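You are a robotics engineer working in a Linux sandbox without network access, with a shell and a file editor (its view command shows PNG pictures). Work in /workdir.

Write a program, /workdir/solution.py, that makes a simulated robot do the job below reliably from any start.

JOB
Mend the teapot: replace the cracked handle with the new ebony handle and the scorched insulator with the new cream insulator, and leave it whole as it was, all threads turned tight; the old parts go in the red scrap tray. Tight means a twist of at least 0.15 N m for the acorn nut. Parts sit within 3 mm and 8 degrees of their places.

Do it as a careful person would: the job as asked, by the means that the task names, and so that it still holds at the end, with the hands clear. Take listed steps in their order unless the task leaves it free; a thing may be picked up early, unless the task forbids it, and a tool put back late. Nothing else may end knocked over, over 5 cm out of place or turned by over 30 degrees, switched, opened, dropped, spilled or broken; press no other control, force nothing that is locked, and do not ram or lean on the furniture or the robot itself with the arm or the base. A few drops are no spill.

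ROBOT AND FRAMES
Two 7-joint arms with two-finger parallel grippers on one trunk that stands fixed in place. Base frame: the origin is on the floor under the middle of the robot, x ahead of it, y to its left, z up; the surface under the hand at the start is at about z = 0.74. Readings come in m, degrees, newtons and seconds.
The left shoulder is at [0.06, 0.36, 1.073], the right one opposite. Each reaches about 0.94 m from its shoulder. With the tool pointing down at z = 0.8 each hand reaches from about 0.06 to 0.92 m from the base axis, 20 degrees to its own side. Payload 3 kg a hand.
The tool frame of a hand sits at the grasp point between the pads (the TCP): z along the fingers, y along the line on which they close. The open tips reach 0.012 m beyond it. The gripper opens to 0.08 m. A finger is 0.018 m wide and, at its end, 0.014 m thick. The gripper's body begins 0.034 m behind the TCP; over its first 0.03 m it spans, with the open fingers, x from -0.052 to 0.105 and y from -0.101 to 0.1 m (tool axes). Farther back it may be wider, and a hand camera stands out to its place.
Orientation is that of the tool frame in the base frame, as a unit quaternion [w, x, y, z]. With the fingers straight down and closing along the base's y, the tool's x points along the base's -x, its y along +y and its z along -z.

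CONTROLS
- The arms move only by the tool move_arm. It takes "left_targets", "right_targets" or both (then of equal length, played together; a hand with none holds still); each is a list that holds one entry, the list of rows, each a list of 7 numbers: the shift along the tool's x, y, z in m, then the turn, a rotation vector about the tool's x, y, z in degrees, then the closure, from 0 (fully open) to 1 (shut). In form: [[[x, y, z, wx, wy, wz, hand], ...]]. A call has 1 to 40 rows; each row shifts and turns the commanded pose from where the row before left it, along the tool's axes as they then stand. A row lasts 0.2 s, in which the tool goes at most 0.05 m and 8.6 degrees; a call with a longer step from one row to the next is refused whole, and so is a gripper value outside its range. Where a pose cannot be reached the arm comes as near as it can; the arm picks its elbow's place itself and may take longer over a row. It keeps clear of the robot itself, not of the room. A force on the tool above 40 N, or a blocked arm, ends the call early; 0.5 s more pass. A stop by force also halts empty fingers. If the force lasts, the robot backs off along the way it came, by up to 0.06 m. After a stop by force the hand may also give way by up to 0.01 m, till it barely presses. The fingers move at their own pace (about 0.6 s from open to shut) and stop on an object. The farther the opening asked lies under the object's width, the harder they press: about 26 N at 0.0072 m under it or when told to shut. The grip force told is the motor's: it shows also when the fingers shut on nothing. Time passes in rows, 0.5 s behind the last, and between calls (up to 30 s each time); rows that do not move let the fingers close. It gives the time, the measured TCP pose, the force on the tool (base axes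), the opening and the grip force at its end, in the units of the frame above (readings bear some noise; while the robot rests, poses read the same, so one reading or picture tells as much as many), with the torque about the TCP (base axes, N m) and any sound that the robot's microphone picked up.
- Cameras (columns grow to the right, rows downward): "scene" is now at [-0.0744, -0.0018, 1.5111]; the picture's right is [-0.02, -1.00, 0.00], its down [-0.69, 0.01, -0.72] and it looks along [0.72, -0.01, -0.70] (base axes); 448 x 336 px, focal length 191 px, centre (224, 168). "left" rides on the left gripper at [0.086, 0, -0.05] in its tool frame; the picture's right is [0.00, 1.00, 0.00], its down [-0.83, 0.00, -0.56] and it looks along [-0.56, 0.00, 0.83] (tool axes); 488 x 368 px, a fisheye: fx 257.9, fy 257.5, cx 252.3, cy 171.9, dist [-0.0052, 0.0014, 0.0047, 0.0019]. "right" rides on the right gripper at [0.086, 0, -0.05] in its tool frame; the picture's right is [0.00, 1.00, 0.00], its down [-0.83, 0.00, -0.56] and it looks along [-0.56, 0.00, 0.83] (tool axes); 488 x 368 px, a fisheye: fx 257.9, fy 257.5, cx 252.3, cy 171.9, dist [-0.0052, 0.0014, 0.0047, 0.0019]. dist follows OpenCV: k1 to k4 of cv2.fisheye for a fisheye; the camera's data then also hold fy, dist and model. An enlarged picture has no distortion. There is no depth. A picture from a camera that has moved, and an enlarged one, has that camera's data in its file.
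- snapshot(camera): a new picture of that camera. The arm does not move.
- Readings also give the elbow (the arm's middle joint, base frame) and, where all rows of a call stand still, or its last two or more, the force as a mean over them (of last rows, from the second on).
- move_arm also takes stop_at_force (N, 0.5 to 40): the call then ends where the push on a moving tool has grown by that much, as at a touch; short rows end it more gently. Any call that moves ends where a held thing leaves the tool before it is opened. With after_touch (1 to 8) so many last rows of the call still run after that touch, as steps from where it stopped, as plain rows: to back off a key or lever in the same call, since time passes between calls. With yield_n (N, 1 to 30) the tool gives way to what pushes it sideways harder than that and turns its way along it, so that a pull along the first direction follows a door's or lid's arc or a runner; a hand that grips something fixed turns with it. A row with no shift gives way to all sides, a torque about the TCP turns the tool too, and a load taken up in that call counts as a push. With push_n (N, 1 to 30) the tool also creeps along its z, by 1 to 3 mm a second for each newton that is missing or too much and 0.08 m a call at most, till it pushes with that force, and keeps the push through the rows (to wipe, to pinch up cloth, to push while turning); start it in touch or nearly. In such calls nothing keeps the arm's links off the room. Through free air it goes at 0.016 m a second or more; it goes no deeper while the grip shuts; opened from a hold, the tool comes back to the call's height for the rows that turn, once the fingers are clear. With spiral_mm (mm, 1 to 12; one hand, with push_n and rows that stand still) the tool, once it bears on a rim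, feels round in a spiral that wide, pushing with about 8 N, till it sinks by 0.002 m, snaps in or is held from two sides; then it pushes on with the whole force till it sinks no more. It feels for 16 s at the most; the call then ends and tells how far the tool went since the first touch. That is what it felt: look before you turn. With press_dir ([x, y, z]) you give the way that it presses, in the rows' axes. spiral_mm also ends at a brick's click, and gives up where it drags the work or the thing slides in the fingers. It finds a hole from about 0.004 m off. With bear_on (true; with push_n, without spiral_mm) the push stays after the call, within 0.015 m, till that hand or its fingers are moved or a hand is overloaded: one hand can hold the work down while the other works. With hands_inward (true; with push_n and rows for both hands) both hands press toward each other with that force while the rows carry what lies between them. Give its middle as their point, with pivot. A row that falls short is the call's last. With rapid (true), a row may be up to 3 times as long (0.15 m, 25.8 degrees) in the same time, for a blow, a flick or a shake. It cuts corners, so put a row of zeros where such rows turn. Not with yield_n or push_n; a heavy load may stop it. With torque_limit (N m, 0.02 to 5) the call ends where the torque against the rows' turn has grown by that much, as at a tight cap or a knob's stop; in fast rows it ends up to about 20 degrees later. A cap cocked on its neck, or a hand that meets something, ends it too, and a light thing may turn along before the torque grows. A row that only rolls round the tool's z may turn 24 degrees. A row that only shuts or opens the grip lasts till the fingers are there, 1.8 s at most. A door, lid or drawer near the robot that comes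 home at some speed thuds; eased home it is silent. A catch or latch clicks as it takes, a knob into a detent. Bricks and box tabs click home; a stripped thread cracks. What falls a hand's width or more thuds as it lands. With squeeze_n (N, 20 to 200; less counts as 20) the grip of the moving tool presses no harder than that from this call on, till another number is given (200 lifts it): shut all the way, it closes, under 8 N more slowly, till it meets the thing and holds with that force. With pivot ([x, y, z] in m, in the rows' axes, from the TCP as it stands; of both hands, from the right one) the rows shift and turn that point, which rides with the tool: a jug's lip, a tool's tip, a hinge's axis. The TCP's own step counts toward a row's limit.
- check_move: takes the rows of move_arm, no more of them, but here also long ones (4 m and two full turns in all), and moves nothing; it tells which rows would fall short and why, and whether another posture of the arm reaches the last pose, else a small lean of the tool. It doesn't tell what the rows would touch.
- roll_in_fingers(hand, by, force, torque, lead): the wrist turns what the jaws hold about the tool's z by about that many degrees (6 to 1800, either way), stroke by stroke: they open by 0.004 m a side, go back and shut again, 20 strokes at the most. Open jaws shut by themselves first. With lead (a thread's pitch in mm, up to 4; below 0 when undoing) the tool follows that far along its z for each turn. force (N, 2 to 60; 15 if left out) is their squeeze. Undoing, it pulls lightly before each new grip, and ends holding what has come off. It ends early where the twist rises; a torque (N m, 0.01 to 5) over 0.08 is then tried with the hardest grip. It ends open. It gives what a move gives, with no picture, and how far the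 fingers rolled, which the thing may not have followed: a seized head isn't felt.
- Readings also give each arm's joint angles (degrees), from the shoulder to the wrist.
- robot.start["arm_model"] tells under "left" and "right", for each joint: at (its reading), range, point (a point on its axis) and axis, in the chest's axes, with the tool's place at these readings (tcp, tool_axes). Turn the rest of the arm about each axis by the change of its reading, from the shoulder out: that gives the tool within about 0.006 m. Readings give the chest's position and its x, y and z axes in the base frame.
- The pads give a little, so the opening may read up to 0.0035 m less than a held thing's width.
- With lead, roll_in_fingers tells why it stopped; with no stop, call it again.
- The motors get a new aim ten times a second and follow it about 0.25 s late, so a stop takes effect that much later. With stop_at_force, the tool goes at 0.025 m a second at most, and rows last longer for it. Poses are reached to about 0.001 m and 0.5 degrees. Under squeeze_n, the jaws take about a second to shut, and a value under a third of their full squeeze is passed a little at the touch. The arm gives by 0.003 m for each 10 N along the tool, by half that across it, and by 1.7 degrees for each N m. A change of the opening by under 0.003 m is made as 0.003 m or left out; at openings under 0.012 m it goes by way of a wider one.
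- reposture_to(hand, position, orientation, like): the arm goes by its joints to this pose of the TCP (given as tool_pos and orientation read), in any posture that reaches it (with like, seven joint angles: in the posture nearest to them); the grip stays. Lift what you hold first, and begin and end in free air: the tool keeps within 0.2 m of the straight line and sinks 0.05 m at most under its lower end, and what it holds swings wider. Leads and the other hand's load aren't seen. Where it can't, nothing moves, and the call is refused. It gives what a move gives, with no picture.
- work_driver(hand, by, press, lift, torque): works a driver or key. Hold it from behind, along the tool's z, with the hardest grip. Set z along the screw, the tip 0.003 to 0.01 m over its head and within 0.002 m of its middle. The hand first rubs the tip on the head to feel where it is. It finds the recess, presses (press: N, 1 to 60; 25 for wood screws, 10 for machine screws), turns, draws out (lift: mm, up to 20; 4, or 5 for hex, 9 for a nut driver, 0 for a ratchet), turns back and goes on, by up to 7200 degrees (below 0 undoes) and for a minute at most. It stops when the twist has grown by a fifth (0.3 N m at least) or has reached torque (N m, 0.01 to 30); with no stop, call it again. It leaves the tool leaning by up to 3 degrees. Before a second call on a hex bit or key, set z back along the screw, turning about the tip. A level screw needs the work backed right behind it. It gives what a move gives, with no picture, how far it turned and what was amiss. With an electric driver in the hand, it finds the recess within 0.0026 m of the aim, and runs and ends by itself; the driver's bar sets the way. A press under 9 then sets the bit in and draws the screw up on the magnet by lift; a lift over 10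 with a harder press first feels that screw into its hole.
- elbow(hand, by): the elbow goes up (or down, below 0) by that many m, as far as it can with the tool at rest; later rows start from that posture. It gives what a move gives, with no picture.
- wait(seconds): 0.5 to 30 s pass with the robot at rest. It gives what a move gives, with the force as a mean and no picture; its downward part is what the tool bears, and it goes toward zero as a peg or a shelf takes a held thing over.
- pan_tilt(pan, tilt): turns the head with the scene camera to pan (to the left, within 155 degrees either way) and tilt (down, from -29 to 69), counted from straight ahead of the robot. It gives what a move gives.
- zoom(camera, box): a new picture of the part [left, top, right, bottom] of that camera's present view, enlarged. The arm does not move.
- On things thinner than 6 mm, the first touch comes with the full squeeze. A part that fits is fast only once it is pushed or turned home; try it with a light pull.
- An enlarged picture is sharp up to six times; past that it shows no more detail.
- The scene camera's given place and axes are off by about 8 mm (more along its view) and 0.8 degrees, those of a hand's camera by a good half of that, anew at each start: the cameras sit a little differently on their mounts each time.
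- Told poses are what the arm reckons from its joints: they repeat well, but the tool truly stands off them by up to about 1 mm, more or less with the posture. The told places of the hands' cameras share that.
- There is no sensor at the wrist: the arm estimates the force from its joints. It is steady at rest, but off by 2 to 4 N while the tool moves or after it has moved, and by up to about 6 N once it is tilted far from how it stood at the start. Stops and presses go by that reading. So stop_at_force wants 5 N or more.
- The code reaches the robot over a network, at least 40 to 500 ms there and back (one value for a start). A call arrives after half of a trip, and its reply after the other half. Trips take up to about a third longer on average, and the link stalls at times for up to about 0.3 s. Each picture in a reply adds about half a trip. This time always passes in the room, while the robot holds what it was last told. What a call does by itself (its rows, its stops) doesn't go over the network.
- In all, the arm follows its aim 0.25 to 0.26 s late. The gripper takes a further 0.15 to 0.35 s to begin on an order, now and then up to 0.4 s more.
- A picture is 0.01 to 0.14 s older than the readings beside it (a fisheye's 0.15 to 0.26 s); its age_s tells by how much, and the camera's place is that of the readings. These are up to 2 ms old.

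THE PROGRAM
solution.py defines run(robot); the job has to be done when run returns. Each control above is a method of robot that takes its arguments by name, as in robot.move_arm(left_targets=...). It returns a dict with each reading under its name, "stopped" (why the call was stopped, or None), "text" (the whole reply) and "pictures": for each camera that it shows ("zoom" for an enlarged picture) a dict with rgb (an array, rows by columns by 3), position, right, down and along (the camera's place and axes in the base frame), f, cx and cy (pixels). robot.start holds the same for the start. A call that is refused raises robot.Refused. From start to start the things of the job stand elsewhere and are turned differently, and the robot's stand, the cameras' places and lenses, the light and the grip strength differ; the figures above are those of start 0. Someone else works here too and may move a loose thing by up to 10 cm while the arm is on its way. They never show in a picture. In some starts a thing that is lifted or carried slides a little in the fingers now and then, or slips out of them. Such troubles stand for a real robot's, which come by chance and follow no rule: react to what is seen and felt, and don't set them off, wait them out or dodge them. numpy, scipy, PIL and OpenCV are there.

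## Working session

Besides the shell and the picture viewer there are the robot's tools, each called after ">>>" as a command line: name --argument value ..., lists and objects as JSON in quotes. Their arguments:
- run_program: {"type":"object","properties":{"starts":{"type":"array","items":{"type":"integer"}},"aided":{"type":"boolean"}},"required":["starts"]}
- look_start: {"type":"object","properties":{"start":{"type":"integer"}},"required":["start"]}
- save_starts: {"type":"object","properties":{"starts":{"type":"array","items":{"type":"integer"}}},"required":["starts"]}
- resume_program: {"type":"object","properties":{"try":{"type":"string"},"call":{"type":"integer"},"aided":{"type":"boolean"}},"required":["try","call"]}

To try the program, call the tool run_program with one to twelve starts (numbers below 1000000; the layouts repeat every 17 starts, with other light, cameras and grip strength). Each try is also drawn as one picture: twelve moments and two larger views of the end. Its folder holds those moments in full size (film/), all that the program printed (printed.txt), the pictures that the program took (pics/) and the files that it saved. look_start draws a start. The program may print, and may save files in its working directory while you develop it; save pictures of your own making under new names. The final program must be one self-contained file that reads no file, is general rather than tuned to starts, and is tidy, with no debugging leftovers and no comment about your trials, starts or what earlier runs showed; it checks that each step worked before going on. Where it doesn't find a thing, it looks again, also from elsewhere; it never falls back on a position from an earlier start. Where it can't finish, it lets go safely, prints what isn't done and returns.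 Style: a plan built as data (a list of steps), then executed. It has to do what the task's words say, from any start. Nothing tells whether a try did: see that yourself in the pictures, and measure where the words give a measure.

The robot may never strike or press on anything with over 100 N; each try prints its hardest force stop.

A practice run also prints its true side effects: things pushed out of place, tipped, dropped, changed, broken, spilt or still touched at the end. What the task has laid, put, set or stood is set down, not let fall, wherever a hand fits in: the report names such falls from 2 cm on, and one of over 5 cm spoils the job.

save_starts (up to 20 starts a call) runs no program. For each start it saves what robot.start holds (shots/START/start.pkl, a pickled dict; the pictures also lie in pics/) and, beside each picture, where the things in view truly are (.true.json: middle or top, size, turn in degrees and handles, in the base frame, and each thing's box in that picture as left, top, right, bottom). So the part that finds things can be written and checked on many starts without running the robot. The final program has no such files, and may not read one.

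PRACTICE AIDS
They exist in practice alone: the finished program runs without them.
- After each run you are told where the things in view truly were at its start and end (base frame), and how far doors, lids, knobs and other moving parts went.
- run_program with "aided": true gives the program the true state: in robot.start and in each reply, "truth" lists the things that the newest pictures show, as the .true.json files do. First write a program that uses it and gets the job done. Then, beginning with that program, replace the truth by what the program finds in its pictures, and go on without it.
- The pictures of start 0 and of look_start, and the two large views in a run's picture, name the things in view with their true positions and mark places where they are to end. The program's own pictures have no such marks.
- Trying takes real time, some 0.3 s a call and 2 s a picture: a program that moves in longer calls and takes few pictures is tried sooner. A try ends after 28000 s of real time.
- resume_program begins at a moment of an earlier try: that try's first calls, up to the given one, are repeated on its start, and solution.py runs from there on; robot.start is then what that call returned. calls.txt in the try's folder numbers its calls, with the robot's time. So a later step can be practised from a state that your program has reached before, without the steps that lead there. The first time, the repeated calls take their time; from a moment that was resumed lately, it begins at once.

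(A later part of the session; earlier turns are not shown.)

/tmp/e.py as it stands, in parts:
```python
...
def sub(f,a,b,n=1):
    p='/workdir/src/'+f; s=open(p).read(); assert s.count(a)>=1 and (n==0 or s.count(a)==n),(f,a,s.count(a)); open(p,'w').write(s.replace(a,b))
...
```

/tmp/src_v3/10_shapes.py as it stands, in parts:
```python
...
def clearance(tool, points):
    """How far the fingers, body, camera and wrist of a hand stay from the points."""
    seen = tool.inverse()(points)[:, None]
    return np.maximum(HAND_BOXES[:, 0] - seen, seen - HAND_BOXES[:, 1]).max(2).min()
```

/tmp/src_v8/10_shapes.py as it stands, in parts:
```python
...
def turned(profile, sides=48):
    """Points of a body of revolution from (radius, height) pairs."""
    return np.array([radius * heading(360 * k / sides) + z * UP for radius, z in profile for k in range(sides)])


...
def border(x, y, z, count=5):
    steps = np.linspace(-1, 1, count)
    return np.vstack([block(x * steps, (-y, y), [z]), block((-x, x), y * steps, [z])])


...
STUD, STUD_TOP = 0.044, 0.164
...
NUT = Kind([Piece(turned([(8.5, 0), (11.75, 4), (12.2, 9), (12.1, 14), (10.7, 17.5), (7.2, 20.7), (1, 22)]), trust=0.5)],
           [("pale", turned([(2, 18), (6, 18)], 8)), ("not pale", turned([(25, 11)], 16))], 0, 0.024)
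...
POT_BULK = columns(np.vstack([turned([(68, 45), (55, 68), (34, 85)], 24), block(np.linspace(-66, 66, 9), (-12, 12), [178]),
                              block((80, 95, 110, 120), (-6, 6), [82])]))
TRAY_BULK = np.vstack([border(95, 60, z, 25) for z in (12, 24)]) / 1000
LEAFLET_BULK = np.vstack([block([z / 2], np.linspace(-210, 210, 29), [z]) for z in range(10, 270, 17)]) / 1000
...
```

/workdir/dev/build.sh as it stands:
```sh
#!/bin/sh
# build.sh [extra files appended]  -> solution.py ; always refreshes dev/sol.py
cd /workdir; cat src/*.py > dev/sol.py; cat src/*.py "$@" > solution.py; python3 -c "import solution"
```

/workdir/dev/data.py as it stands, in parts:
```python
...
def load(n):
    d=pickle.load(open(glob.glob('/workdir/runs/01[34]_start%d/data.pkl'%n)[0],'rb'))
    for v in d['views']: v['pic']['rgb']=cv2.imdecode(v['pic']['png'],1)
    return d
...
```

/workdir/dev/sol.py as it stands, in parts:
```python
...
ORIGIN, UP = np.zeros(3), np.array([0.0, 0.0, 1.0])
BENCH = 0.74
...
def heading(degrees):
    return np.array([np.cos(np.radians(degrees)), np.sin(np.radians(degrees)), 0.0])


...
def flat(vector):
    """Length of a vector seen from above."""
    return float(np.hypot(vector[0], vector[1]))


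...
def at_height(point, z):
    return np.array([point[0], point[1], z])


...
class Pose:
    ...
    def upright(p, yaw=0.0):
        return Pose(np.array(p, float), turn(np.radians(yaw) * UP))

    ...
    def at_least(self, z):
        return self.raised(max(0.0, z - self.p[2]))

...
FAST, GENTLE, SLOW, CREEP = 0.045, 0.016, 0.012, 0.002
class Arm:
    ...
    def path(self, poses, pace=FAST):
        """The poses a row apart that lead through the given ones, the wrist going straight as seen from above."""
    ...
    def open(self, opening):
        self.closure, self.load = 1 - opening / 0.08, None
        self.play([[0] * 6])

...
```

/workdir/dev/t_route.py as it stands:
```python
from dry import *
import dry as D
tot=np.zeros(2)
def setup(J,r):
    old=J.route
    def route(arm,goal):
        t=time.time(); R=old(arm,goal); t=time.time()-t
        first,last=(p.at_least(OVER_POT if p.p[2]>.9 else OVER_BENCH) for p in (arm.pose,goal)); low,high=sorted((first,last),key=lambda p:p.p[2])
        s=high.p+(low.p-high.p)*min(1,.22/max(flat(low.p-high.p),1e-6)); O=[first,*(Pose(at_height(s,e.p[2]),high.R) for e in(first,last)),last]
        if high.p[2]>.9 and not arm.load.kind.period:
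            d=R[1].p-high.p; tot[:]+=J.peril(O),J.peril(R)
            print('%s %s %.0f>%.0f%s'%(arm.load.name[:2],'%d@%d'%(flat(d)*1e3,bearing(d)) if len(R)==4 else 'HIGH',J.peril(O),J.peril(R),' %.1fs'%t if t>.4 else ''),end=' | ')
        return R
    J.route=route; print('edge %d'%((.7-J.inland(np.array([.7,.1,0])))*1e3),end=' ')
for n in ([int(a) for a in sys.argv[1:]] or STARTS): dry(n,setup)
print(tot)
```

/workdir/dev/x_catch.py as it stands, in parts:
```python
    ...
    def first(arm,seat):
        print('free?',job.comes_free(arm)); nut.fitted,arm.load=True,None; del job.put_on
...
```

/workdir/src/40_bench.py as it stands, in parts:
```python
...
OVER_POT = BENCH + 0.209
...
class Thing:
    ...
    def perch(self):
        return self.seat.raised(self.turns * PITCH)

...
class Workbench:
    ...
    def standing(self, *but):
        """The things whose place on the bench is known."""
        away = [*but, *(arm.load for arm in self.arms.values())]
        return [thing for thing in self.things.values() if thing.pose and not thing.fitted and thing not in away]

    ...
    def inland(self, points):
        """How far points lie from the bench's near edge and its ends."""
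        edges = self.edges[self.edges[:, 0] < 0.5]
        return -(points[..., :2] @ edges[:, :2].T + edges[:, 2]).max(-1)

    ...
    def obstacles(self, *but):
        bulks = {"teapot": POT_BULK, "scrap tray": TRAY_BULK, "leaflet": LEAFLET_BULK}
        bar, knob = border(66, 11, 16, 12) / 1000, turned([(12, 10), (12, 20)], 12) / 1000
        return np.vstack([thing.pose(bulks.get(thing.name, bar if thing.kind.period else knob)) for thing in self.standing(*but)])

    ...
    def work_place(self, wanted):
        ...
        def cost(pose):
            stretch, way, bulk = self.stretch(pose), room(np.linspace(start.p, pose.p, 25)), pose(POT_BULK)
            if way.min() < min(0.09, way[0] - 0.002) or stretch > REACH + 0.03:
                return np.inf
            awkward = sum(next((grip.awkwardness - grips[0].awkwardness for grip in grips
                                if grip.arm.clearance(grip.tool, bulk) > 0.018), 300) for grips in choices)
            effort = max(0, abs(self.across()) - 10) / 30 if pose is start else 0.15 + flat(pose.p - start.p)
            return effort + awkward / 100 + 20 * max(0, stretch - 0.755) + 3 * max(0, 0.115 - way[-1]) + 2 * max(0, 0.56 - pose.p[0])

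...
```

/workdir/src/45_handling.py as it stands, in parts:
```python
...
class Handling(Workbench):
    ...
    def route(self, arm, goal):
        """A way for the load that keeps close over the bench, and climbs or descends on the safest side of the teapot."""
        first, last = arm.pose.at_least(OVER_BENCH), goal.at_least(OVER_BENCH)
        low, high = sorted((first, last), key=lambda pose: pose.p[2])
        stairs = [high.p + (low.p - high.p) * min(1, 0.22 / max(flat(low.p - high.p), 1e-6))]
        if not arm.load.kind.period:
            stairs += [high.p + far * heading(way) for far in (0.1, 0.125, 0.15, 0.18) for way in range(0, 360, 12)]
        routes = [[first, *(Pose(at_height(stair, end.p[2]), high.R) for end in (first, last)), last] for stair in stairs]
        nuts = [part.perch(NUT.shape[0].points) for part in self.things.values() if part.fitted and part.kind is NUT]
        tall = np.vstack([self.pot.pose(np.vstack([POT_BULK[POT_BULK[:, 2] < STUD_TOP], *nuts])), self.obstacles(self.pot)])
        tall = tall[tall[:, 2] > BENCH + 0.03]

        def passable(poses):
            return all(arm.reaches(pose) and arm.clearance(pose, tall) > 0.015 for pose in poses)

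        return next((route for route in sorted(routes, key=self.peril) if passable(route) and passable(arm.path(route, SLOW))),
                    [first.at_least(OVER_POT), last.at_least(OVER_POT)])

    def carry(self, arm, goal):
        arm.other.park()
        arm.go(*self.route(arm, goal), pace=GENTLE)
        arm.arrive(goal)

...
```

```bash
cd /workdir && PYTHONPATH=dev python - <<'EOF'
from e import *
s=open('src/45_handling.py').read()
a=s.index('        stairs = [high.p'); b=s.index('    def carry(')
s=s[:a]+'''        stairs = [Pose(high.p + (low.p - high.p) * min(1, 0.22 / max(flat(low.p - high.p), 1e-6)), high.R)]
        if not arm.load.kind.period:
            stairs += [Pose.upright(high.p + far * heading(way), swing) @ Pose(ORIGIN, high.R)
                       for swing in (0, -50, 50) for far in (0.1, 0.125, 0.15, 0.18) for way in range(0, 360, 15)]
        overhead = [first, first.at_least(OVER_POT), last.at_least(OVER_POT), last]
        routes = [[first, *(Pose(at_height(stair.p, end.p[2]), stair.R) for end in (first, last)), last] for stair in stairs]
        nuts = [part.perch(KNOB_BULK) for part in self.things.values() if part.fitted and part.kind is NUT]
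        tall = np.vstack([self.pot.pose(np.vstack([POT_BULK[POT_BULK[:, 2] < STUD_TOP], *nuts])), self.obstacles(self.pot)])
        tall = tall[tall[:, 2] > BENCH + 0.03]

        def passable(poses):
            return all(map(arm.reaches, poses)) and all(arm.clearance(pose, tall) > 0.015 for pose in poses)

        return next(route for route in sorted([*routes, overhead], key=self.peril)
                    if route is overhead or passable(route[1:3]) and passable(arm.path(route, SLOW)))

'''+s[b:]
open('src/45_handling.py','w').write(s)
sub('40_bench.py','''        bar, knob = border(66, 11, 16, 12) / 1000, turned([(12, 10), (12, 20)], 12) / 1000
        return np.vstack([thing.pose(bulks.get(thing.name, bar if thing.kind.period else knob)) for thing in self.standing(*but)])''',
'''        return np.vstack([thing.pose(bulks.get(thing.name, BAR_BULK if thing.kind.period else KNOB_BULK))
                          for thing in self.standing(*but)])''')
sub('10_shapes.py','''TRAY_BULK =''','''BAR_BULK, KNOB_BULK = border(66, 11, 16, 12) / 1000, turned([(12, 10), (12, 20)], 12) / 1000
TRAY_BULK =''')
EOF
dev/build.sh; sed -i "s/if len(R)==4 else/if flat(R[1].p-R[2].p)<1e-4 else/" dev/t_route.py; cd dev && python t_route.py 2>&1 | grep -v "travel/cross_to', 'clear'): (2" | sed 's/ G[lr][0-9]*//g; s/home//; s/back 0//' | cut -c1-200
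```

```text
edge 467 le 149@60 9>6 | ri 100@-59 40>13 | sc 179@-60 27>11 | ne 150@59 60>11 | le 150@44 9>5 | ri 100@-59 40>13 | 1  724,-81/85 W660,-52/90(2s) F680,149 F560,-230  t806
edge 515 le 180@45 30>13 | ri 99@0 19>10 | sc 179@-60 28>14 | ne 220@-49 10>10 | le 179@29 30>11 | ri 150@-30 19>13 | 2  705,69/79 W624,91/90 F640,289 F680,-70  t818
edge 417 le 180@-14 14>8 | ri 125@14 17>11 | sc 150@-30 30>10 | ne 180@-14 9>9 | le 180@-14 14>9 | ri 99@0 17>13 | 3  522,220/65 W516,163/90(2s) F680,349 F600,29  t813
edge 555 le 180@45 26>13 | ri 124@-45 45>19 | sc 180@-45 30>12 | ne 150@44 30>15 | le 180@45 26>15 | ri 150@-45 45>23 | 4  711,-11/37 W660,-52/90 F720,189 F660,-270! F780,449  t852
edge 417 le 180@45 10>5 | ri 100@-90 42>13 | sc 180@-90 33>27 | ne 150@44 27>6 | le 150@44 10>5 | ri 100@-90 42>14 | 6  668,-56/149 W636,-64/90(2s) F640,269 F520,-250  t809
edge 460 le 150@0 14>7 | ri 180@-30 35>18 | sc 124@-45 30>11 | ne 180@-14 15>8 | le 150@0 14>8 | ri 150@-45 35>19 | 8  641,224/66 W576,139/90 F680,329 F580,-70  t819
edge 417 le 179@29 11>7 0.4s | ri 179@-60 40>21 1.0s | sc 150@-30 30>7 | ne 180@75 67>27 | le 180@15 11>7 | ri 124@-45 40>16 | 9  608,65/130 W564,43/90(2s) F640,229 F520,-150  t804
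edge 388 le 179@44 9>6 | ri 100@-59 47>14 | sc 180@-105 38>40 | ne 179@60 60>12 | le 179@30 9>6 | ri 100@-59 47>15 | 10  583,124/100 F600,329 F480,-90  t749
edge 379 le 150@60 7>4 | ri 149@-60 14>13 | sc 150@135 33>20 | ne 125@60 29>7 | le 125@60 7>5 | ri 149@-60 14>14 | 12  619,106/99 F600,309 F740,-70  t750
edge 368 le 180@0 16>8 | ri 149@30 14>10 | sc 125@-30 28>9 | ne 180@-14 8>7 | le 180@-14 16>8 | ri 179@29 14>11 | 13  512,46/126 W480,55/90(2s) F580,249 F660,-70  t810
edge 569 le 150@14 25>11 | ri 99@-30 35>13 | sc HIGH 30>53 | ne 220@-49 12>12 | le 150@29 25>14 | ri 179@-60 35>22 | 15  692,130/59 W660,103/90 F740,309 F680,-90  t811
     {(12, 'scrap/grasp_on_pot', 'far'): 786, (12, 'grasp_on_pot/grasp', 'far'): 786, (12, 'grasp/shut', 'far'): 786, (12, 'scrap/comes_free', 'far'): 786, (12, 'scrap/lift_off', 'far'): 786, (12, 'sc
edge 465 le 180@-14 18>10 | ri 150@-30 42>16 | sc 150@-45 31>12 | ne 180@-45 37>12 | le 180@-14 18>11 | ri 150@-30 42>17 | 16  697,229/135 W552,163/90 F700,349 F580,-70! F695,425  t862
[1887.605  923.043]
```

```bash
cd /workdir && PYTHONPATH=dev python - <<'EOF'
from e import *
sub('45_handling.py','passable(arm.path(route, SLOW)))','passable(arm.path(route, SLOW)[2:-2]))')
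sub('40_bench.py','''            return effort + awkward / 100 + 20 * max(0, stretch - 0.755) + 3 * max(0, 0.115 - way[-1]) + 2 * max(0, 0.56 - pose.p[0])''',
'''            cramped, exposed = max(0, 0.125 - way[-1]), max(0, 0.2 - self.inland(pose.p))
            return effort + awkward / 100 + 20 * max(0, stretch - 0.755) + 5 * cramped + 4 * exposed''')
EOF
dev/build.sh; cd dev && python t_route.py 2>&1 | grep -v "travel/cross_to', 'clear'): (2" | sed 's/home//; s/back 0//; s/[a-z][a-z] [0-9]*@-*[0-9]* [0-9]*>//g; s/ |//g' | cut -c1-200
```

```text
edge 467 5 12 9 11 5 11 1  724,-81/85 W672,-28/90(2s) F700,169 F580,-210 Gl3 Gl4 Gl4 Gr3  t806
edge 515 11 10 13 9 10 13 2  705,69/79 W636,91/90 F640,289 F680,-70 Gr14 Gl5 Gl4 Gr4  t817
edge 417 6 20 0.4s 17 8 7 17 3  522,220/65 W576,55/90(2s) F640,289 F520,-150 Gl4 Gl3 Gl3 Gr3  t809
edge 555 13 19 12 15 15 23 4  711,-11/37 W660,-52/90 F720,189 F660,-270 Gl60! F780,449 Gl4 Gl5 Gl3 Gr3  t852
edge 417 5 14 14 6 5 14 6  668,-56/149 W624,-64/90(2s) F640,269 F520,-250 Gl2 Gl3 Gl3 Gr2  t812
edge 460 7 23 0.5s 11 7 8 17 8  641,224/66 W600,115/90 F680,309 F580,-90 Gl3 Gl4 Gl3 Gr3  t814
edge 417 5 14 7 23 6 14 9  608,65/130 W588,55/90(2s) F680,229 F520,-150 Gl2 Gl3 Gl3 Gr3  t807
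edge 388 6 14 40 12 6 15 10  583,124/100 F600,329 F480,-90 Gl2 Gl5 Gl3 Gr2  t749
edge 379 5 14 13 7 5 14 12  619,106/99 W576,91/90 F580,289 F480,-70 Gl2 Gl4 Gl4 Gr3  t808
edge 368 8 10 9 7 8 11 13  512,46/126 W480,55/90(3s) F580,249 F660,-70 Gl3 Gl2 Gl3 Gr3  t810
edge 569 11 13 27 12 14 22 15  692,130/59 W660,103/90 F740,309 F680,-90 Gr23 Gl10 Gl3 Gr3  t810
     {(12, 'scrap/grasp_on_pot', 'far'): 786, (12, 'grasp_on_pot/grasp', 'far'): 786, (12, 'grasp/shut', 'far'): 786, (12, 'scrap/comes_free', 'far'): 786, (12, 'scrap/lift_off', 'far'): 786, (12, 'sc
edge 465 9 14 11 11 10 15 16  697,229/135 W564,163/90 F700,349 F580,-70 Gr4 Gl56! F695,425 Gl3 Gl3 Gr3  t865
[1953.248  862.16 ]
```

```bash
cd /workdir && PYTHONPATH=dev python - <<'EOF'
from e import *
sub('40_bench.py',
'''            cramped, exposed = max(0, 0.125 - way[-1]), max(0, 0.2 - self.inland(pose.p))
            return effort + awkward / 100 + 20 * max(0, stretch - 0.755) + 5 * cramped + 4 * exposed''',
'''            cramped, exposed = max(0, 0.115 - way[-1]), max(0, 0.56 - pose.p[0])
            return effort + awkward / 100 + 20 * max(0, stretch - 0.755) + 3 * cramped + 2 * exposed''')
EOF
dev/build.sh; python dev/dry.py 1 12 | cut -c1-120; cp solution.py /tmp/solution_v9.py; rm -rf /tmp/src_v9; cp -r src /tmp/src_v9; python dev/mk.py tries=3
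```

```text
1 home 724,-81/85 W660,-52/90(2s) F680,149 F560,-230 Gl3 Gl4 Gl4 Gr3 back 0 t806
     {(13, 'travel/cross_to', 'clear'): (2, [660.0, -8.0, 930.0])}
12 home 619,106/99 F600,309 F740,-70 Gl2 Gl4 Gl4 Gr4 back 0 t750
     {(13, 'travel/cross_to', 'clear'): (2, [612.0, 149.0, 930.0])}
```

>>> run_program --starts '[202,206,210,123,212,213,214,215]' --aided true

```text
start 202: the program ran to its end; ended at 669 s after 328 calls; force stops 0; side effects: none; picture: runs/045_start202/film.png
truly, at the start (base frame, m): silver teapot middle [0.705, 0.151, 0.822], turned -121.0 degrees; cream insulator middle [0.81, -0.028, 0.745], turned -143.0 degrees; cream insulator middle [0.67, 0.092, 0.873], turned -121.0 degrees; ebony handle middle [0.854, 0.374, 0.748], turned 177.0 degrees; acorn nut middle [0.715, 0.167, 0.906], turned -121.0 degrees; acorn nut middle [0.67, 0.092, 0.906], turned -121.0 degrees; cracked handle middle [0.692, 0.13, 0.887], turned -121.0 degrees; scorched insulator middle [0.715, 0.167, 0.873], turned -121.0 degrees; pot scrap top [0.8, -0.24, 0.744], turned -93.0 degrees
truly, at the end (base frame, m): silver teapot middle [0.668, 0.07, 0.822], turned -96.0 degrees; cream insulator middle [0.872, 0.03, 0.745], turned -141.0 degrees; cream insulator middle [0.66, 0.0, 0.873], turned -89.0 degrees; ebony handle middle [0.854, 0.374, 0.748], turned 177.0 degrees; acorn nut middle [0.741, 0.31, 0.751], turned 68.0 degrees; acorn nut middle [0.67, -0.072, 0.751], turned 157.0 degrees; cracked handle middle [0.815, -0.24, 0.752], turned -93.0 degrees; scorched insulator middle [0.774, -0.271, 0.749], turned -93.0 degrees; pot scrap top [0.8, -0.24, 0.744], turned -93.0 degrees; teapot leaflet middle [1.067, 0.073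, 0.873], turned -92.0 degrees; red scrap tray middle [0.8, -0.24, 0.752], turned -93.0 degrees
take off the right nut: the right nut has left the fingers
fit the new insulator: the new insulator is no longer where it was seen
fit the new insulator: the new insulator cannot be got at
fit the new insulator: the new insulator cannot be got at
FAILED 13 fit the new insulator
wall 861 cpu 22

start 206: the program ran to its end; ended at 1157 s after 526 calls; force stops 0; side effects: none; picture: runs/045_start206/film.png
truly, at the start (base frame, m): silver teapot middle [0.71, 0.094, 0.822], turned -101.0 degrees; cream insulator middle [0.79, -0.059, 0.745], turned -45.0 degrees; cream insulator middle [0.696, 0.026, 0.873], turned -101.0 degrees; ebony handle middle [0.726, 0.339, 0.748], turned 100.0 degrees; acorn nut middle [0.714, 0.112, 0.906], turned -101.0 degrees; acorn nut middle [0.696, 0.026, 0.906], turned -101.0 degrees; cracked handle middle [0.705, 0.069, 0.887], turned -101.0 degrees; scorched insulator middle [0.714, 0.112, 0.873], turned -101.0 degrees; pot scrap top [0.75, -0.24, 0.744], turned -93.0 degrees; red scrap tray middle [0.75, -0.24, 0.752], turned -93.0 degrees
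truly, at the end (base frame, m): silver teapot middle [0.713, 0.097, 0.822], turned -101.0 degrees; cream insulator middle [0.7, 0.029, 0.873], turned -100.0 degrees; ebony handle middle [0.708, 0.072, 0.887], turned 79.0 degrees; acorn nut middle [0.716, 0.115, 0.906], turned 82.0 degrees; acorn nut middle [0.699, 0.029, 0.906], turned 49.0 degrees; cracked handle middle [0.766, -0.243, 0.752], turned -93.0 degrees; scorched insulator middle [0.723, -0.269, 0.749], turned -93.0 degrees; pot scrap top [0.75, -0.24, 0.744], turned -93.0 degrees; drip pan middle [0.585, 0.62, 0.745], turned -90.0 degrees; drip pan middle [0.585, 0.71, 0.745], turned -90.0 degrees
The left nut holds against 0.61 N m.
The right nut holds against 0.52 N m.
stand the teapot back in its place: the left arm falls short
wall 1942 cpu 25

start 210: the program ran to its end; ended at 1190 s after 548 calls; force stops 0; side effects: none; picture: runs/045_start210/film.png
truly, at the start (base frame, m): silver teapot middle [0.647, -0.043, 0.822], turned -31.0 degrees; cream insulator middle [0.52, 0.225, 0.745], turned -100.0 degrees; cream insulator middle [0.706, -0.078, 0.873], turned -31.0 degrees; ebony handle middle [0.664, 0.186, 0.748], turned 1.0 degrees; acorn nut middle [0.631, -0.033, 0.906], turned -31.0 degrees; acorn nut middle [0.706, -0.078, 0.906], turned -31.0 degrees; cracked handle middle [0.668, -0.056, 0.887], turned -31.0 degrees; scorched insulator middle [0.631, -0.033, 0.873], turned -31.0 degrees; pot scrap top [0.65, -0.29, 0.744], turned -93.0 degrees; red scrap tray middle [0.65, -0.29, 0.752], turned -93.0 degrees
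truly, at the end (base frame, m): silver teapot middle [0.646, -0.043, 0.822], turned -31.0 degrees; cream insulator middle [0.629, -0.033, 0.873], turned -48.0 degrees; cream insulator middle [0.705, -0.078, 0.873], turned -29.0 degrees; ebony handle middle [0.668, -0.056, 0.887], turned 149.0 degrees; acorn nut middle [0.63, -0.034, 0.906], turned -83.0 degrees; acorn nut middle [0.705, -0.079, 0.906], turned 68.0 degrees; cracked handle middle [0.667, -0.293, 0.752], turned -93.0 degrees; scorched insulator middle [0.624, -0.32, 0.749], turned -92.0 degrees; pot scrap top [0.65, -0.29, 0.744], turned -93.0 degrees; gilt nozzle middle [0.66, 0.58, 0.751], turned -90.0 degrees
fit the new insulator: the new insulator is no longer where it was seen
fit the ebony handle: the ebony handle has left the fingers
The left nut holds against 0.47 N m.
The right nut holds against 0.26 N m.
wall 1917 cpu 28

start 123: the program ran to its end; ended at 1083 s after 601 calls; force stops 0; side effects: none; picture: runs/045_start123/film.png
truly, at the start (base frame, m): silver teapot middle [0.731, 0.005, 0.822], turned -143.0 degrees; cream insulator middle [0.883, 0.093, 0.745], turned 171.0 degrees; cream insulator middle [0.676, -0.037, 0.873], turned -143.0 degrees; ebony handle middle [0.727, 0.354, 0.748], turned 108.0 degrees; acorn nut middle [0.746, 0.016, 0.906], turned -143.0 degrees; acorn nut middle [0.676, -0.037, 0.906], turned -143.0 degrees; cracked handle middle [0.711, -0.011, 0.887], turned -143.0 degrees; scorched insulator middle [0.746, 0.016, 0.873], turned -143.0 degrees; pot scrap top [0.8, -0.24, 0.744], turned -93.0 degrees
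truly, at the end (base frame, m): silver teapot middle [0.73, 0.005, 0.822], turned -143.0 degrees; cream insulator middle [0.744, 0.015, 0.873], turned 60.0 degrees; cream insulator middle [0.674, -0.037, 0.873], turned -142.0 degrees; ebony handle middle [0.71, -0.011, 0.887], turned 37.0 degrees; acorn nut middle [0.745, 0.016, 0.906], turned 154.0 degrees; acorn nut middle [0.675, -0.037, 0.906], turned -55.0 degrees; cracked handle middle [0.816, -0.241, 0.752], turned -93.0 degrees; scorched insulator middle [0.775, -0.271, 0.749], turned -93.0 degrees; pot scrap top [0.8, -0.24, 0.744], turned -93.0 degrees; drip pan middle [0.635, 0.62, 0.745], turned -90.0 degrees
fit the new insulator: the new insulator has left the fingers
fit the new insulator: the new insulator has left the fingers
The left nut holds against 0.24 N m.
The right nut holds against 0.35 N m.
wall 1854 cpu 29

start 212: the program ran to its end; ended at 1019 s after 560 calls; force stops 0; side effects: none; picture: runs/045_start212/film.png
truly, at the start (base frame, m): silver teapot middle [0.651, 0.247, 0.822], turned -114.0 degrees; cream insulator middle [0.746, 0.417, 0.745], turned -7.0 degrees; cream insulator middle [0.623, 0.184, 0.873], turned -114.0 degrees; ebony handle middle [0.615, 0.523, 0.748], turned -116.0 degrees; acorn nut middle [0.659, 0.264, 0.906], turned -114.0 degrees; acorn nut middle [0.623, 0.184, 0.906], turned -114.0 degrees; cracked handle middle [0.641, 0.224, 0.887], turned -114.0 degrees; scorched insulator middle [0.659, 0.264, 0.873], turned -114.0 degrees; pot scrap top [0.7, -0.09, 0.744], turned -93.0 degrees; red scrap tray middle [0.7, -0.09, 0.752], turned -93.0 degrees
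truly, at the end (base frame, m): silver teapot middle [0.648, 0.246, 0.822], turned -115.0 degrees; cream insulator middle [0.62, 0.183, 0.873], turned -113.0 degrees; ebony handle middle [0.639, 0.224, 0.887], turned 65.0 degrees; acorn nut middle [0.656, 0.263, 0.906], turned 175.0 degrees; acorn nut middle [0.62, 0.183, 0.906], turned -36.0 degrees; cracked handle middle [0.715, -0.092, 0.752], turned -93.0 degrees; scorched insulator middle [0.672, -0.12, 0.749], turned -113.0 degrees; pot scrap top [0.7, -0.09, 0.744], turned -93.0 degrees; drip pan middle [0.535, 0.77, 0.745], turned -90.0 degrees
fit the ebony handle: the ebony handle has left the fingers
fit the ebony handle: the ebony handle has left the fingers
The left nut holds against 0.48 N m.
The right nut holds against 0.49 N m.
wall 1697 cpu 26

start 213: the program ran to its end; ended at 1037 s after 509 calls; force stops 0; side effects: none; picture: runs/045_start213/film.png
truly, at the start (base frame, m): silver teapot middle [0.592, 0.084, 0.822], turned -50.0 degrees; cream insulator middle [0.442, 0.134, 0.745], turned -105.0 degrees; cream insulator middle [0.637, 0.032, 0.873], turned -50.0 degrees; ebony handle middle [0.581, 0.299, 0.748], turned 8.0 degrees; acorn nut middle [0.58, 0.099, 0.906], turned -50.0 degrees; acorn nut middle [0.637, 0.032, 0.906], turned -50.0 degrees; cracked handle middle [0.608, 0.065, 0.887], turned -50.0 degrees; scorched insulator middle [0.58, 0.099, 0.873], turned -50.0 degrees; pot scrap top [0.65, -0.19, 0.744], turned -93.0 degrees; red scrap tray middle [0.65, -0.19, 0.752], turned -93.0 degrees
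truly, at the end (base frame, m): silver teapot middle [0.593, 0.086, 0.822], turned -50.0 degrees; cream insulator middle [0.581, 0.099, 0.873], turned -34.0 degrees; cream insulator middle [0.638, 0.034, 0.873], turned -50.0 degrees; ebony handle middle [0.609, 0.067, 0.887], turned -49.0 degrees; acorn nut middle [0.581, 0.1, 0.906], turned -141.0 degrees; acorn nut middle [0.638, 0.033, 0.906], turned 28.0 degrees; cracked handle middle [0.681, -0.216, 0.752], turned -94.0 degrees; scorched insulator middle [0.623, -0.221, 0.749], turned -95.0 degrees; pot scrap top [0.65, -0.19, 0.744], turned -93.0 degrees; drip pan middle [0.485, 0.67, 0.745], turned -90.0 degrees; candle cup middle [0.575, 0.68, 0.758], turned -90.0 degrees; drip pan middle [0.485, 0.76, 0.745], turned -90.0 degrees; candle cup middle [0.575, 0.755, 0.758], turned -90.0 degrees
The left nut holds against 0.25 N m.
The right nut holds against 0.44 N m.
wall 1772 cpu 26

start 214: the program ran to its end; ended at 999 s after 552 calls; force stops 0; side effects: none; picture: runs/045_start214/film.png
truly, at the start (base frame, m): silver teapot middle [0.578, 0.149, 0.822], turned -80.0 degrees; cream insulator middle [0.419, 0.256, 0.745], turned 173.0 degrees; ebony handle middle [0.687, 0.388, 0.748], turned 91.0 degrees; acorn nut middle [0.575, 0.168, 0.906], turned -80.0 degrees; acorn nut middle [0.591, 0.081, 0.906], turned -80.0 degrees; cracked handle middle [0.583, 0.124, 0.887], turned -80.0 degrees; pot scrap top [0.6, -0.09, 0.744], turned -93.0 degrees; red scrap tray middle [0.6, -0.09, 0.752], turned -93.0 degrees; teapot leaflet middle [0.874, 0.139, 0.873], turned -101.0 degrees
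truly, at the end (base frame, m): silver teapot middle [0.579, 0.148, 0.822], turned -80.0 degrees; cream insulator middle [0.576, 0.167, 0.873], turned -161.0 degrees; cream insulator middle [0.591, 0.08, 0.873], turned -90.0 degrees; ebony handle middle [0.584, 0.124, 0.887], turned -80.0 degrees; acorn nut middle [0.576, 0.167, 0.906], turned 63.0 degrees; acorn nut middle [0.592, 0.08, 0.906], turned 3.0 degrees; cracked handle middle [0.615, -0.092, 0.752], turned -93.0 degrees; scorched insulator middle [0.573, -0.118, 0.749], turned -94.0 degrees; pot scrap top [0.6, -0.09, 0.744], turned -93.0 degrees; drip pan middle [0.435, 0.77, 0.745], turned -90.0 degrees; candle cup middle [0.525, 0.78, 0.758], turned -90.0 degrees
turn the left nut on tight: the left nut has left the fingers
The left nut holds against 0.41 N m.
The right nut holds against 0.43 N m.
wall 1711 cpu 33

start 215: the program ran to its end; ended at 1070 s after 588 calls; force stops 0; side effects: none; picture: runs/045_start215/film.png
truly, at the start (base frame, m): silver teapot middle [0.619, 0.041, 0.822], turned -140.0 degrees; cream insulator middle [0.702, 0.304, 0.745], turned -20.0 degrees; cream insulator middle [0.566, -0.003, 0.873], turned -140.0 degrees; ebony handle middle [0.771, 0.219, 0.748], turned 87.0 degrees; acorn nut middle [0.634, 0.053, 0.906], turned -140.0 degrees; acorn nut middle [0.566, -0.003, 0.906], turned -140.0 degrees; cracked handle middle [0.6, 0.025, 0.887], turned -140.0 degrees; scorched insulator middle [0.634, 0.053, 0.873], turned -140.0 degrees; pot scrap top [0.7, -0.24, 0.744], turned -93.0 degrees
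truly, at the end (base frame, m): silver teapot middle [0.601, 0.051, 0.822], turned -90.0 degrees; cream insulator middle [0.6, 0.07, 0.873], turned -15.0 degrees; cream insulator middle [0.601, -0.018, 0.873], turned -92.0 degrees; ebony handle middle [0.601, 0.025, 0.887], turned 90.0 degrees; acorn nut middle [0.601, 0.07, 0.906], turned -145.0 degrees; acorn nut middle [0.6, -0.018, 0.906], turned -13.0 degrees; cracked handle middle [0.732, -0.267, 0.752], turned -92.0 degrees; scorched insulator middle [0.673, -0.27, 0.749], turned -91.0 degrees; pot scrap top [0.7, -0.24, 0.744], turned -93.0 degrees; red scrap tray middle [0.7, -0.24, 0.752], turned -93.0 degrees; drip pan middle [0.535, 0.62, 0.745], turned -90.0 degrees; teapot leaflet middle [0.972, -0.011, 0.873], turned -89.0 degrees; drip pan middle [0.535, 0.71, 0.745], turned -90.0 degrees; candle cup middle [0.625, 0.63, 0.758], turned -90.0 degrees; candle cup middle [0.625, 0.705, 0.758], turned -90.0 degrees
The left nut holds against 0.36 N m.
The right nut holds against 0.54 N m.
see that the old parts still lie in the tray: the cracked handle cannot be got at
see that the old parts still lie in the tray: the cracked handle cannot be got at
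see that the old parts still lie in the tray: the cracked handle cannot be got at
FAILED 18 see that the old parts still lie in the tray
wall 1776 cpu 35
```

```bash
cd /workdir && dev/build.sh; awk '/===== 13/,0' runs/045_start202/log.txt | grep -E "SPOT|BEST|WORK|PRINT|INSPECT" | cut -c1-110 | head -24; grep -B6 "falls short" runs/045_start206/log.txt | cut -c1-150
```

```text
274   584 SPOT new insulator [48] [809.9 -28.4 740. ] yaw 0.0
274   584 BEST_GRIP right awk 22 [44. 18.] sq True
277   591 PRINT fit the new insulator: the new insulator is no longer where it was seen
283   600 SPOT new insulator [50] [873.3  30.3 740. ] yaw 0.0
283   600 BEST_GRIP None
283   600 BEST_GRIP None
283   600 WORK_PLACE [660.  44. 740.] yaw 90.0
299   635 SPOT teapot [53] [665.5  45.2 740. ] yaw 83.0
302   641 SPOT new insulator [54] [872.2  29.6 740. ] yaw 0.0
302   641 BEST_GRIP None
302   641 BEST_GRIP None
302   641 WORK_PLACE [665.5  45.2 740. ] yaw 83.0
304   643 SPOT new insulator [55] [872.2  29.4 740. ] yaw 0.0
304   643 BEST_GRIP None
304   643 BEST_GRIP None
304   643 WORK_PLACE [665.5  45.2 740. ] yaw 83.0
306   646 SPOT new insulator [56] [872.2  29.4 740. ] yaw 0.0
306   646 BEST_GRIP None
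306   646 BEST_GRIP None
306   646 WORK_PLACE [665.5  45.2 740. ] yaw 83.0
308   648 SPOT new insulator [57] [872.2  29.5 740. ] yaw 0.0
308   648 BEST_GRIP None
308   648 BEST_GRIP None
308   648 WORK_PLACE [665.5  45.2 740. ] yaw 83.0
508  1120   L grasp/go [619.9  93.7 888.4] y-84 o44.2 F [0.7 0.7 0.3] Tz 0.11 q-12,33,40,110,-28,46,-40 e1.30
509  1122   L grasp/shut [619.5  93.5 888. ] y-84 o21.6 F [-0.9  1.2  0.9] Tz 0.11 q-12,33,40,110,-28,46,-40 e1.30
510  1125   L move_pot/go [705.2  69.7 897.1] y-101 o21.0 F [-4.   3.7  4. ] Tz 0.1 q-5,46,39,86,-32,59,-59 e1.24
511  1127   L move_pot/go [706.1  69.  896.5] y-101 o21.0 F [-6.8  4.4 22.9] Tz 0.1 q-5,46,38,86,-32,58,-59 e1.24
512  1129   L move_pot/open [707.2  69.5 896.4] y-101 o45.1 F [-0.9  2.1  0.7] Tz 0.07 q-5,46,38,86,-32,58,-59 e1.24
513  1131   L move_pot/go [704.4  70.1 944.3] y-101 o45.1 F [-0.1  0.8 -0.8] Tz -0.21 q-6,42,40,85,-29,63,-60 e1.26
513  1131 PRINT stand the teapot back in its place: the left arm falls short
```

```bash
cd /workdir && cat dev/kin.py | cut -c1-220 | head -40; awk '/===== 18/,0' runs/045_start215/log.txt | grep -E "SPOT|BEST|WORK" | cut -c1-100 | head -6
```

```text
import numpy as np,pickle
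from scipy.spatial.transform import Rotation as Rot
np.set_printoptions(suppress=True,linewidth=200,precision=3)
def down(yaw, tilt=0.0):
    return (Rot.from_euler('z', yaw, degrees=True) * Rot.from_quat([0, 1, 0, 0]) * Rot.from_euler('y', tilt, degrees=True)).as_matrix()
class Chain:
    def __init__(s,start,side):
        m=start['arm_model'][side]; s.side=side
        s.at=np.array(m['at']); s.range=np.array(m['range']); s.P=np.array(m['point'])+start['chest position']; s.A=np.array(m['axis']); s.A/=np.linalg.norm(s.A,axis=1)[:,None]
        s.tcp=np.array(m['tcp'])+start['chest position']; s.R=np.array(m['tool_axes']).T
    def fk(s,q):
        R=np.eye(3); t=np.zeros(3); P=[];A=[]
        Rs=Rot.from_rotvec(s.A*np.radians(q-s.at)[:,None]).as_matrix()
        for p,a,r in zip(s.P,s.A,Rs):
            P.append(R@p+t);A.append(R@a); t=t+R@(p-r@p); R=R@r
        return R@s.tcp+t,R@s.R,np.array(P),np.array(A)
    def ik(s,p,R,q,n=60,fix3=None):
        q=np.array(q,float)
        if fix3 is not None: q[2]=fix3
        for i in range(n):
            c,Rc,P,A=s.fk(q)
            e=np.r_[p-c,0.3*Rot.from_matrix(R@Rc.T).as_rotvec()]
            err=np.linalg.norm(e)
            if err<2e-4: break
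            J=np.vstack([np.cross(A,c-P).T,0.3*A.T])
            if fix3 is not None: J[:,2]=0
            q=np.clip(q+np.degrees(J.T@np.linalg.solve(J@J.T+1e-4*np.eye(6),e*min(1,0.06/err))),s.range[:,0]+3,s.range[:,1]-3)
        return q,err
    def balls(s,q):
        c,R,P,A=s.fk(q); b=A[5]*(1 if s.side=='right' else -1); f=A[4]*np.sign(A[4]@(P[5]-P[3]))
        L=[(P[5]+u*b-v*f,r) for u,v,r in [(0,0,.06),(.075,0,.06),(.085,.07,.04),(.08,.14,.04),(.05,.18,.055),(0,.24,.065),(0,.32,.07)]]+[(P[3],.11)]
        L+=[(c+R@[x,y,-z],r) for x,y,z,r in [(0,0,.14,.055),(0,0,.2,.06),(0,0,.25,.06),(0,.07,.07,.045),(0,-.07,.07,.045),(0,0,.07,.05),(.075,0,.065,.04)]]
        return np.array([l[0] for l in L]),np.array([l[1] for l in L])
def gap(a,b):
    D=np.linalg.norm(a[0][:,None]-b[0],axis=2)-a[1][:,None]-b[1]; return round(D.min(),3),tuple(map(int,np.unravel_index(D.argmin(),D.shape)))
if __name__=='__main__':
    st=pickle.load(open('shots/0/start.pkl','rb')); L=Chain(st,'left');R=Chain(st,'right'); Z=np.array([0,0,1.])
    print(L.fk(np.array([35.8,31.3,-17.1,97.9,11.1,52.7,89.2]))[0])
    for f in (-20,0,20):
        ql,e=L.ik(np.array([.732,.16,.8155]),down(-140,-20),[20,20,0,100,0,60,-100],fix3=f); qr,e2=R.ik(np.array([.607,.047,.975]),down(-66),R.at)
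498   960 SPOT scrap tray [70] [ 699.6 -240.9  740. ] yaw 87.1
500   962 SPOT cracked handle [71] [ 733.3 -266.9  744. ] yaw 87.8
502   964 SPOT scrap tray [72] [ 699.5 -240.9  740. ] yaw 87.1
505   968 SPOT cracked handle [73] [ 733.3 -267.   744. ] yaw 87.9
505   968 BEST_GRIP None
505   968 BEST_GRIP None
```

```bash
cd /workdir && ls && wc -l src/*.py solution.py && cat src/00_head.py src/50_plan.py
```

```text
dev
pics
runs
shots
solution.py
src
start0
tab.py
    86 src/00_head.py
   131 src/10_shapes.py
   303 src/20_vision.py
   170 src/30_arm.py
   325 src/40_bench.py
   236 src/45_handling.py
   251 src/48_job.py
    50 src/50_plan.py
  1552 solution.py
  3104 total
"""Mend the teapot: take off nuts, cracked handle and scorched insulator, fit the new parts, tighten."""
from contextlib import contextmanager, suppress
from copy import copy
from dataclasses import dataclass, field

import cv2
import numpy as np
from scipy.spatial import ConvexHull
from scipy.spatial.transform import Rotation

ORIGIN, UP = np.zeros(3), np.array([0.0, 0.0, 1.0])
BENCH = 0.74


class Trouble(Exception):
    """A step did not work; it may be tried again."""


def heading(degrees):
    return np.array([np.cos(np.radians(degrees)), np.sin(np.radians(degrees)), 0.0])


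def bearing(vector):
    return float(np.degrees(np.arctan2(vector[1], vector[0])))


def wrap(degrees, period=360.0):
    return (degrees + period / 2) % period - period / 2


def flat(vector):
    """Length of a vector seen from above."""
    return float(np.hypot(vector[0], vector[1]))


def unit(vectors, floor=1e-9):
    """The vectors made one long; those shorter than `floor` stay short."""
    return vectors / np.hypot(np.linalg.norm(vectors, axis=-1, keepdims=True), floor)


def at_height(point, z):
    return np.array([point[0], point[1], z])


def turn(rotvec):
    return cv2.Rodrigues(np.asarray(rotvec, float))[0]


@dataclass
class Pose:
    p: np.ndarray
    R: np.ndarray = field(default_factory=lambda: np.eye(3))

    @staticmethod
    def upright(p, yaw=0.0):
        return Pose(np.array(p, float), turn(np.radians(yaw) * UP))

    @staticmethod
    def tool(p, yaw, lean=0.0):
        """Fingers down, the camera looking toward `yaw`, the fingers leaning that way by `lean`."""
        return Pose(np.array(p, float), turn(np.radians(yaw) * UP) @ turn([0, np.radians(180 - lean), 0]))

    def __call__(self, points):
        return np.asarray(points, float) @ self.R.T + self.p

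    def __matmul__(self, other):
        return Pose(self(other.p), self.R @ other.R)

    def inverse(self):
        return Pose(-self.p @ self.R, self.R.T)

    def nudged(self, step):
        """Shifted by step[:3] and turned by step[3:], along its own axes."""
        return self @ Pose(step[:3], turn(step[3:]))

    def raised(self, height):
        return Pose(self.p + height * UP, self.R)

    def at_least(self, z):
        return self.raised(max(0.0, z - self.p[2]))

    @property
    def yaw(self):
        return bearing(self.R[:, 0])


# ---------------------------------------------------------------- the plan

PLAN = [
    ("look over the bench", Job.survey),
    ("gauge the left camera", Job.calibrate, "left"),
    ("gauge the right camera", Job.calibrate, "right"),
    ("examine the teapot", Job.examine),
    ("chart the bench", Job.chart),
    ("find the scrap tray", Job.locate, "scrap tray"),
    ("find the new insulator", Job.locate, "new insulator"),
    ("find the ebony handle", Job.locate, "ebony handle"),
    ("stand the teapot where both hands can work", Job.bring_pot),
    ("take off the left nut", Job.take_off_nut, "left"),
    ("take off the right nut", Job.take_off_nut, "right"),
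    ("lay the cracked handle in the tray", Job.scrap, "cracked handle"),
    ("lay the scorched insulator in the tray", Job.scrap, "scorched insulator"),
    ("fit the new insulator", Job.fit, "new insulator"),
    ("fit the ebony handle", Job.fit, "ebony handle"),
    ("turn the left nut on tight", Job.put_on_nut, "left"),
    ("turn the right nut on tight", Job.put_on_nut, "right"),
    ("stand the teapot back in its place", Job.return_pot),
    ("see that the old parts still lie in the tray", Job.check_scrap),
    ("clear the hands", Job.finish),
]
ATTEMPTS = 7


def attempt(job, title, action, *arguments):
    """Does one step, backing off and beginning it again when it goes wrong."""
    for tried in range(ATTEMPTS):
        try:
            if tried:
                job.back_off()
            action(job, *arguments)
            return True
        except (Trouble, job.robot.Refused) as trouble:
            print(f"{title}: {trouble}")
    return False


def run(robot):
    job = Job(robot)
    for index, step in enumerate(PLAN):
        if not attempt(job, *step):
            for retreat in (job.back_off, job.let_go, job.finish):
                with suppress(Trouble, robot.Refused):
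                    retreat()
            print("Not done: " + "; ".join(title for title, *_ in PLAN[index:]))
            return
    print("The teapot is mended.")
```

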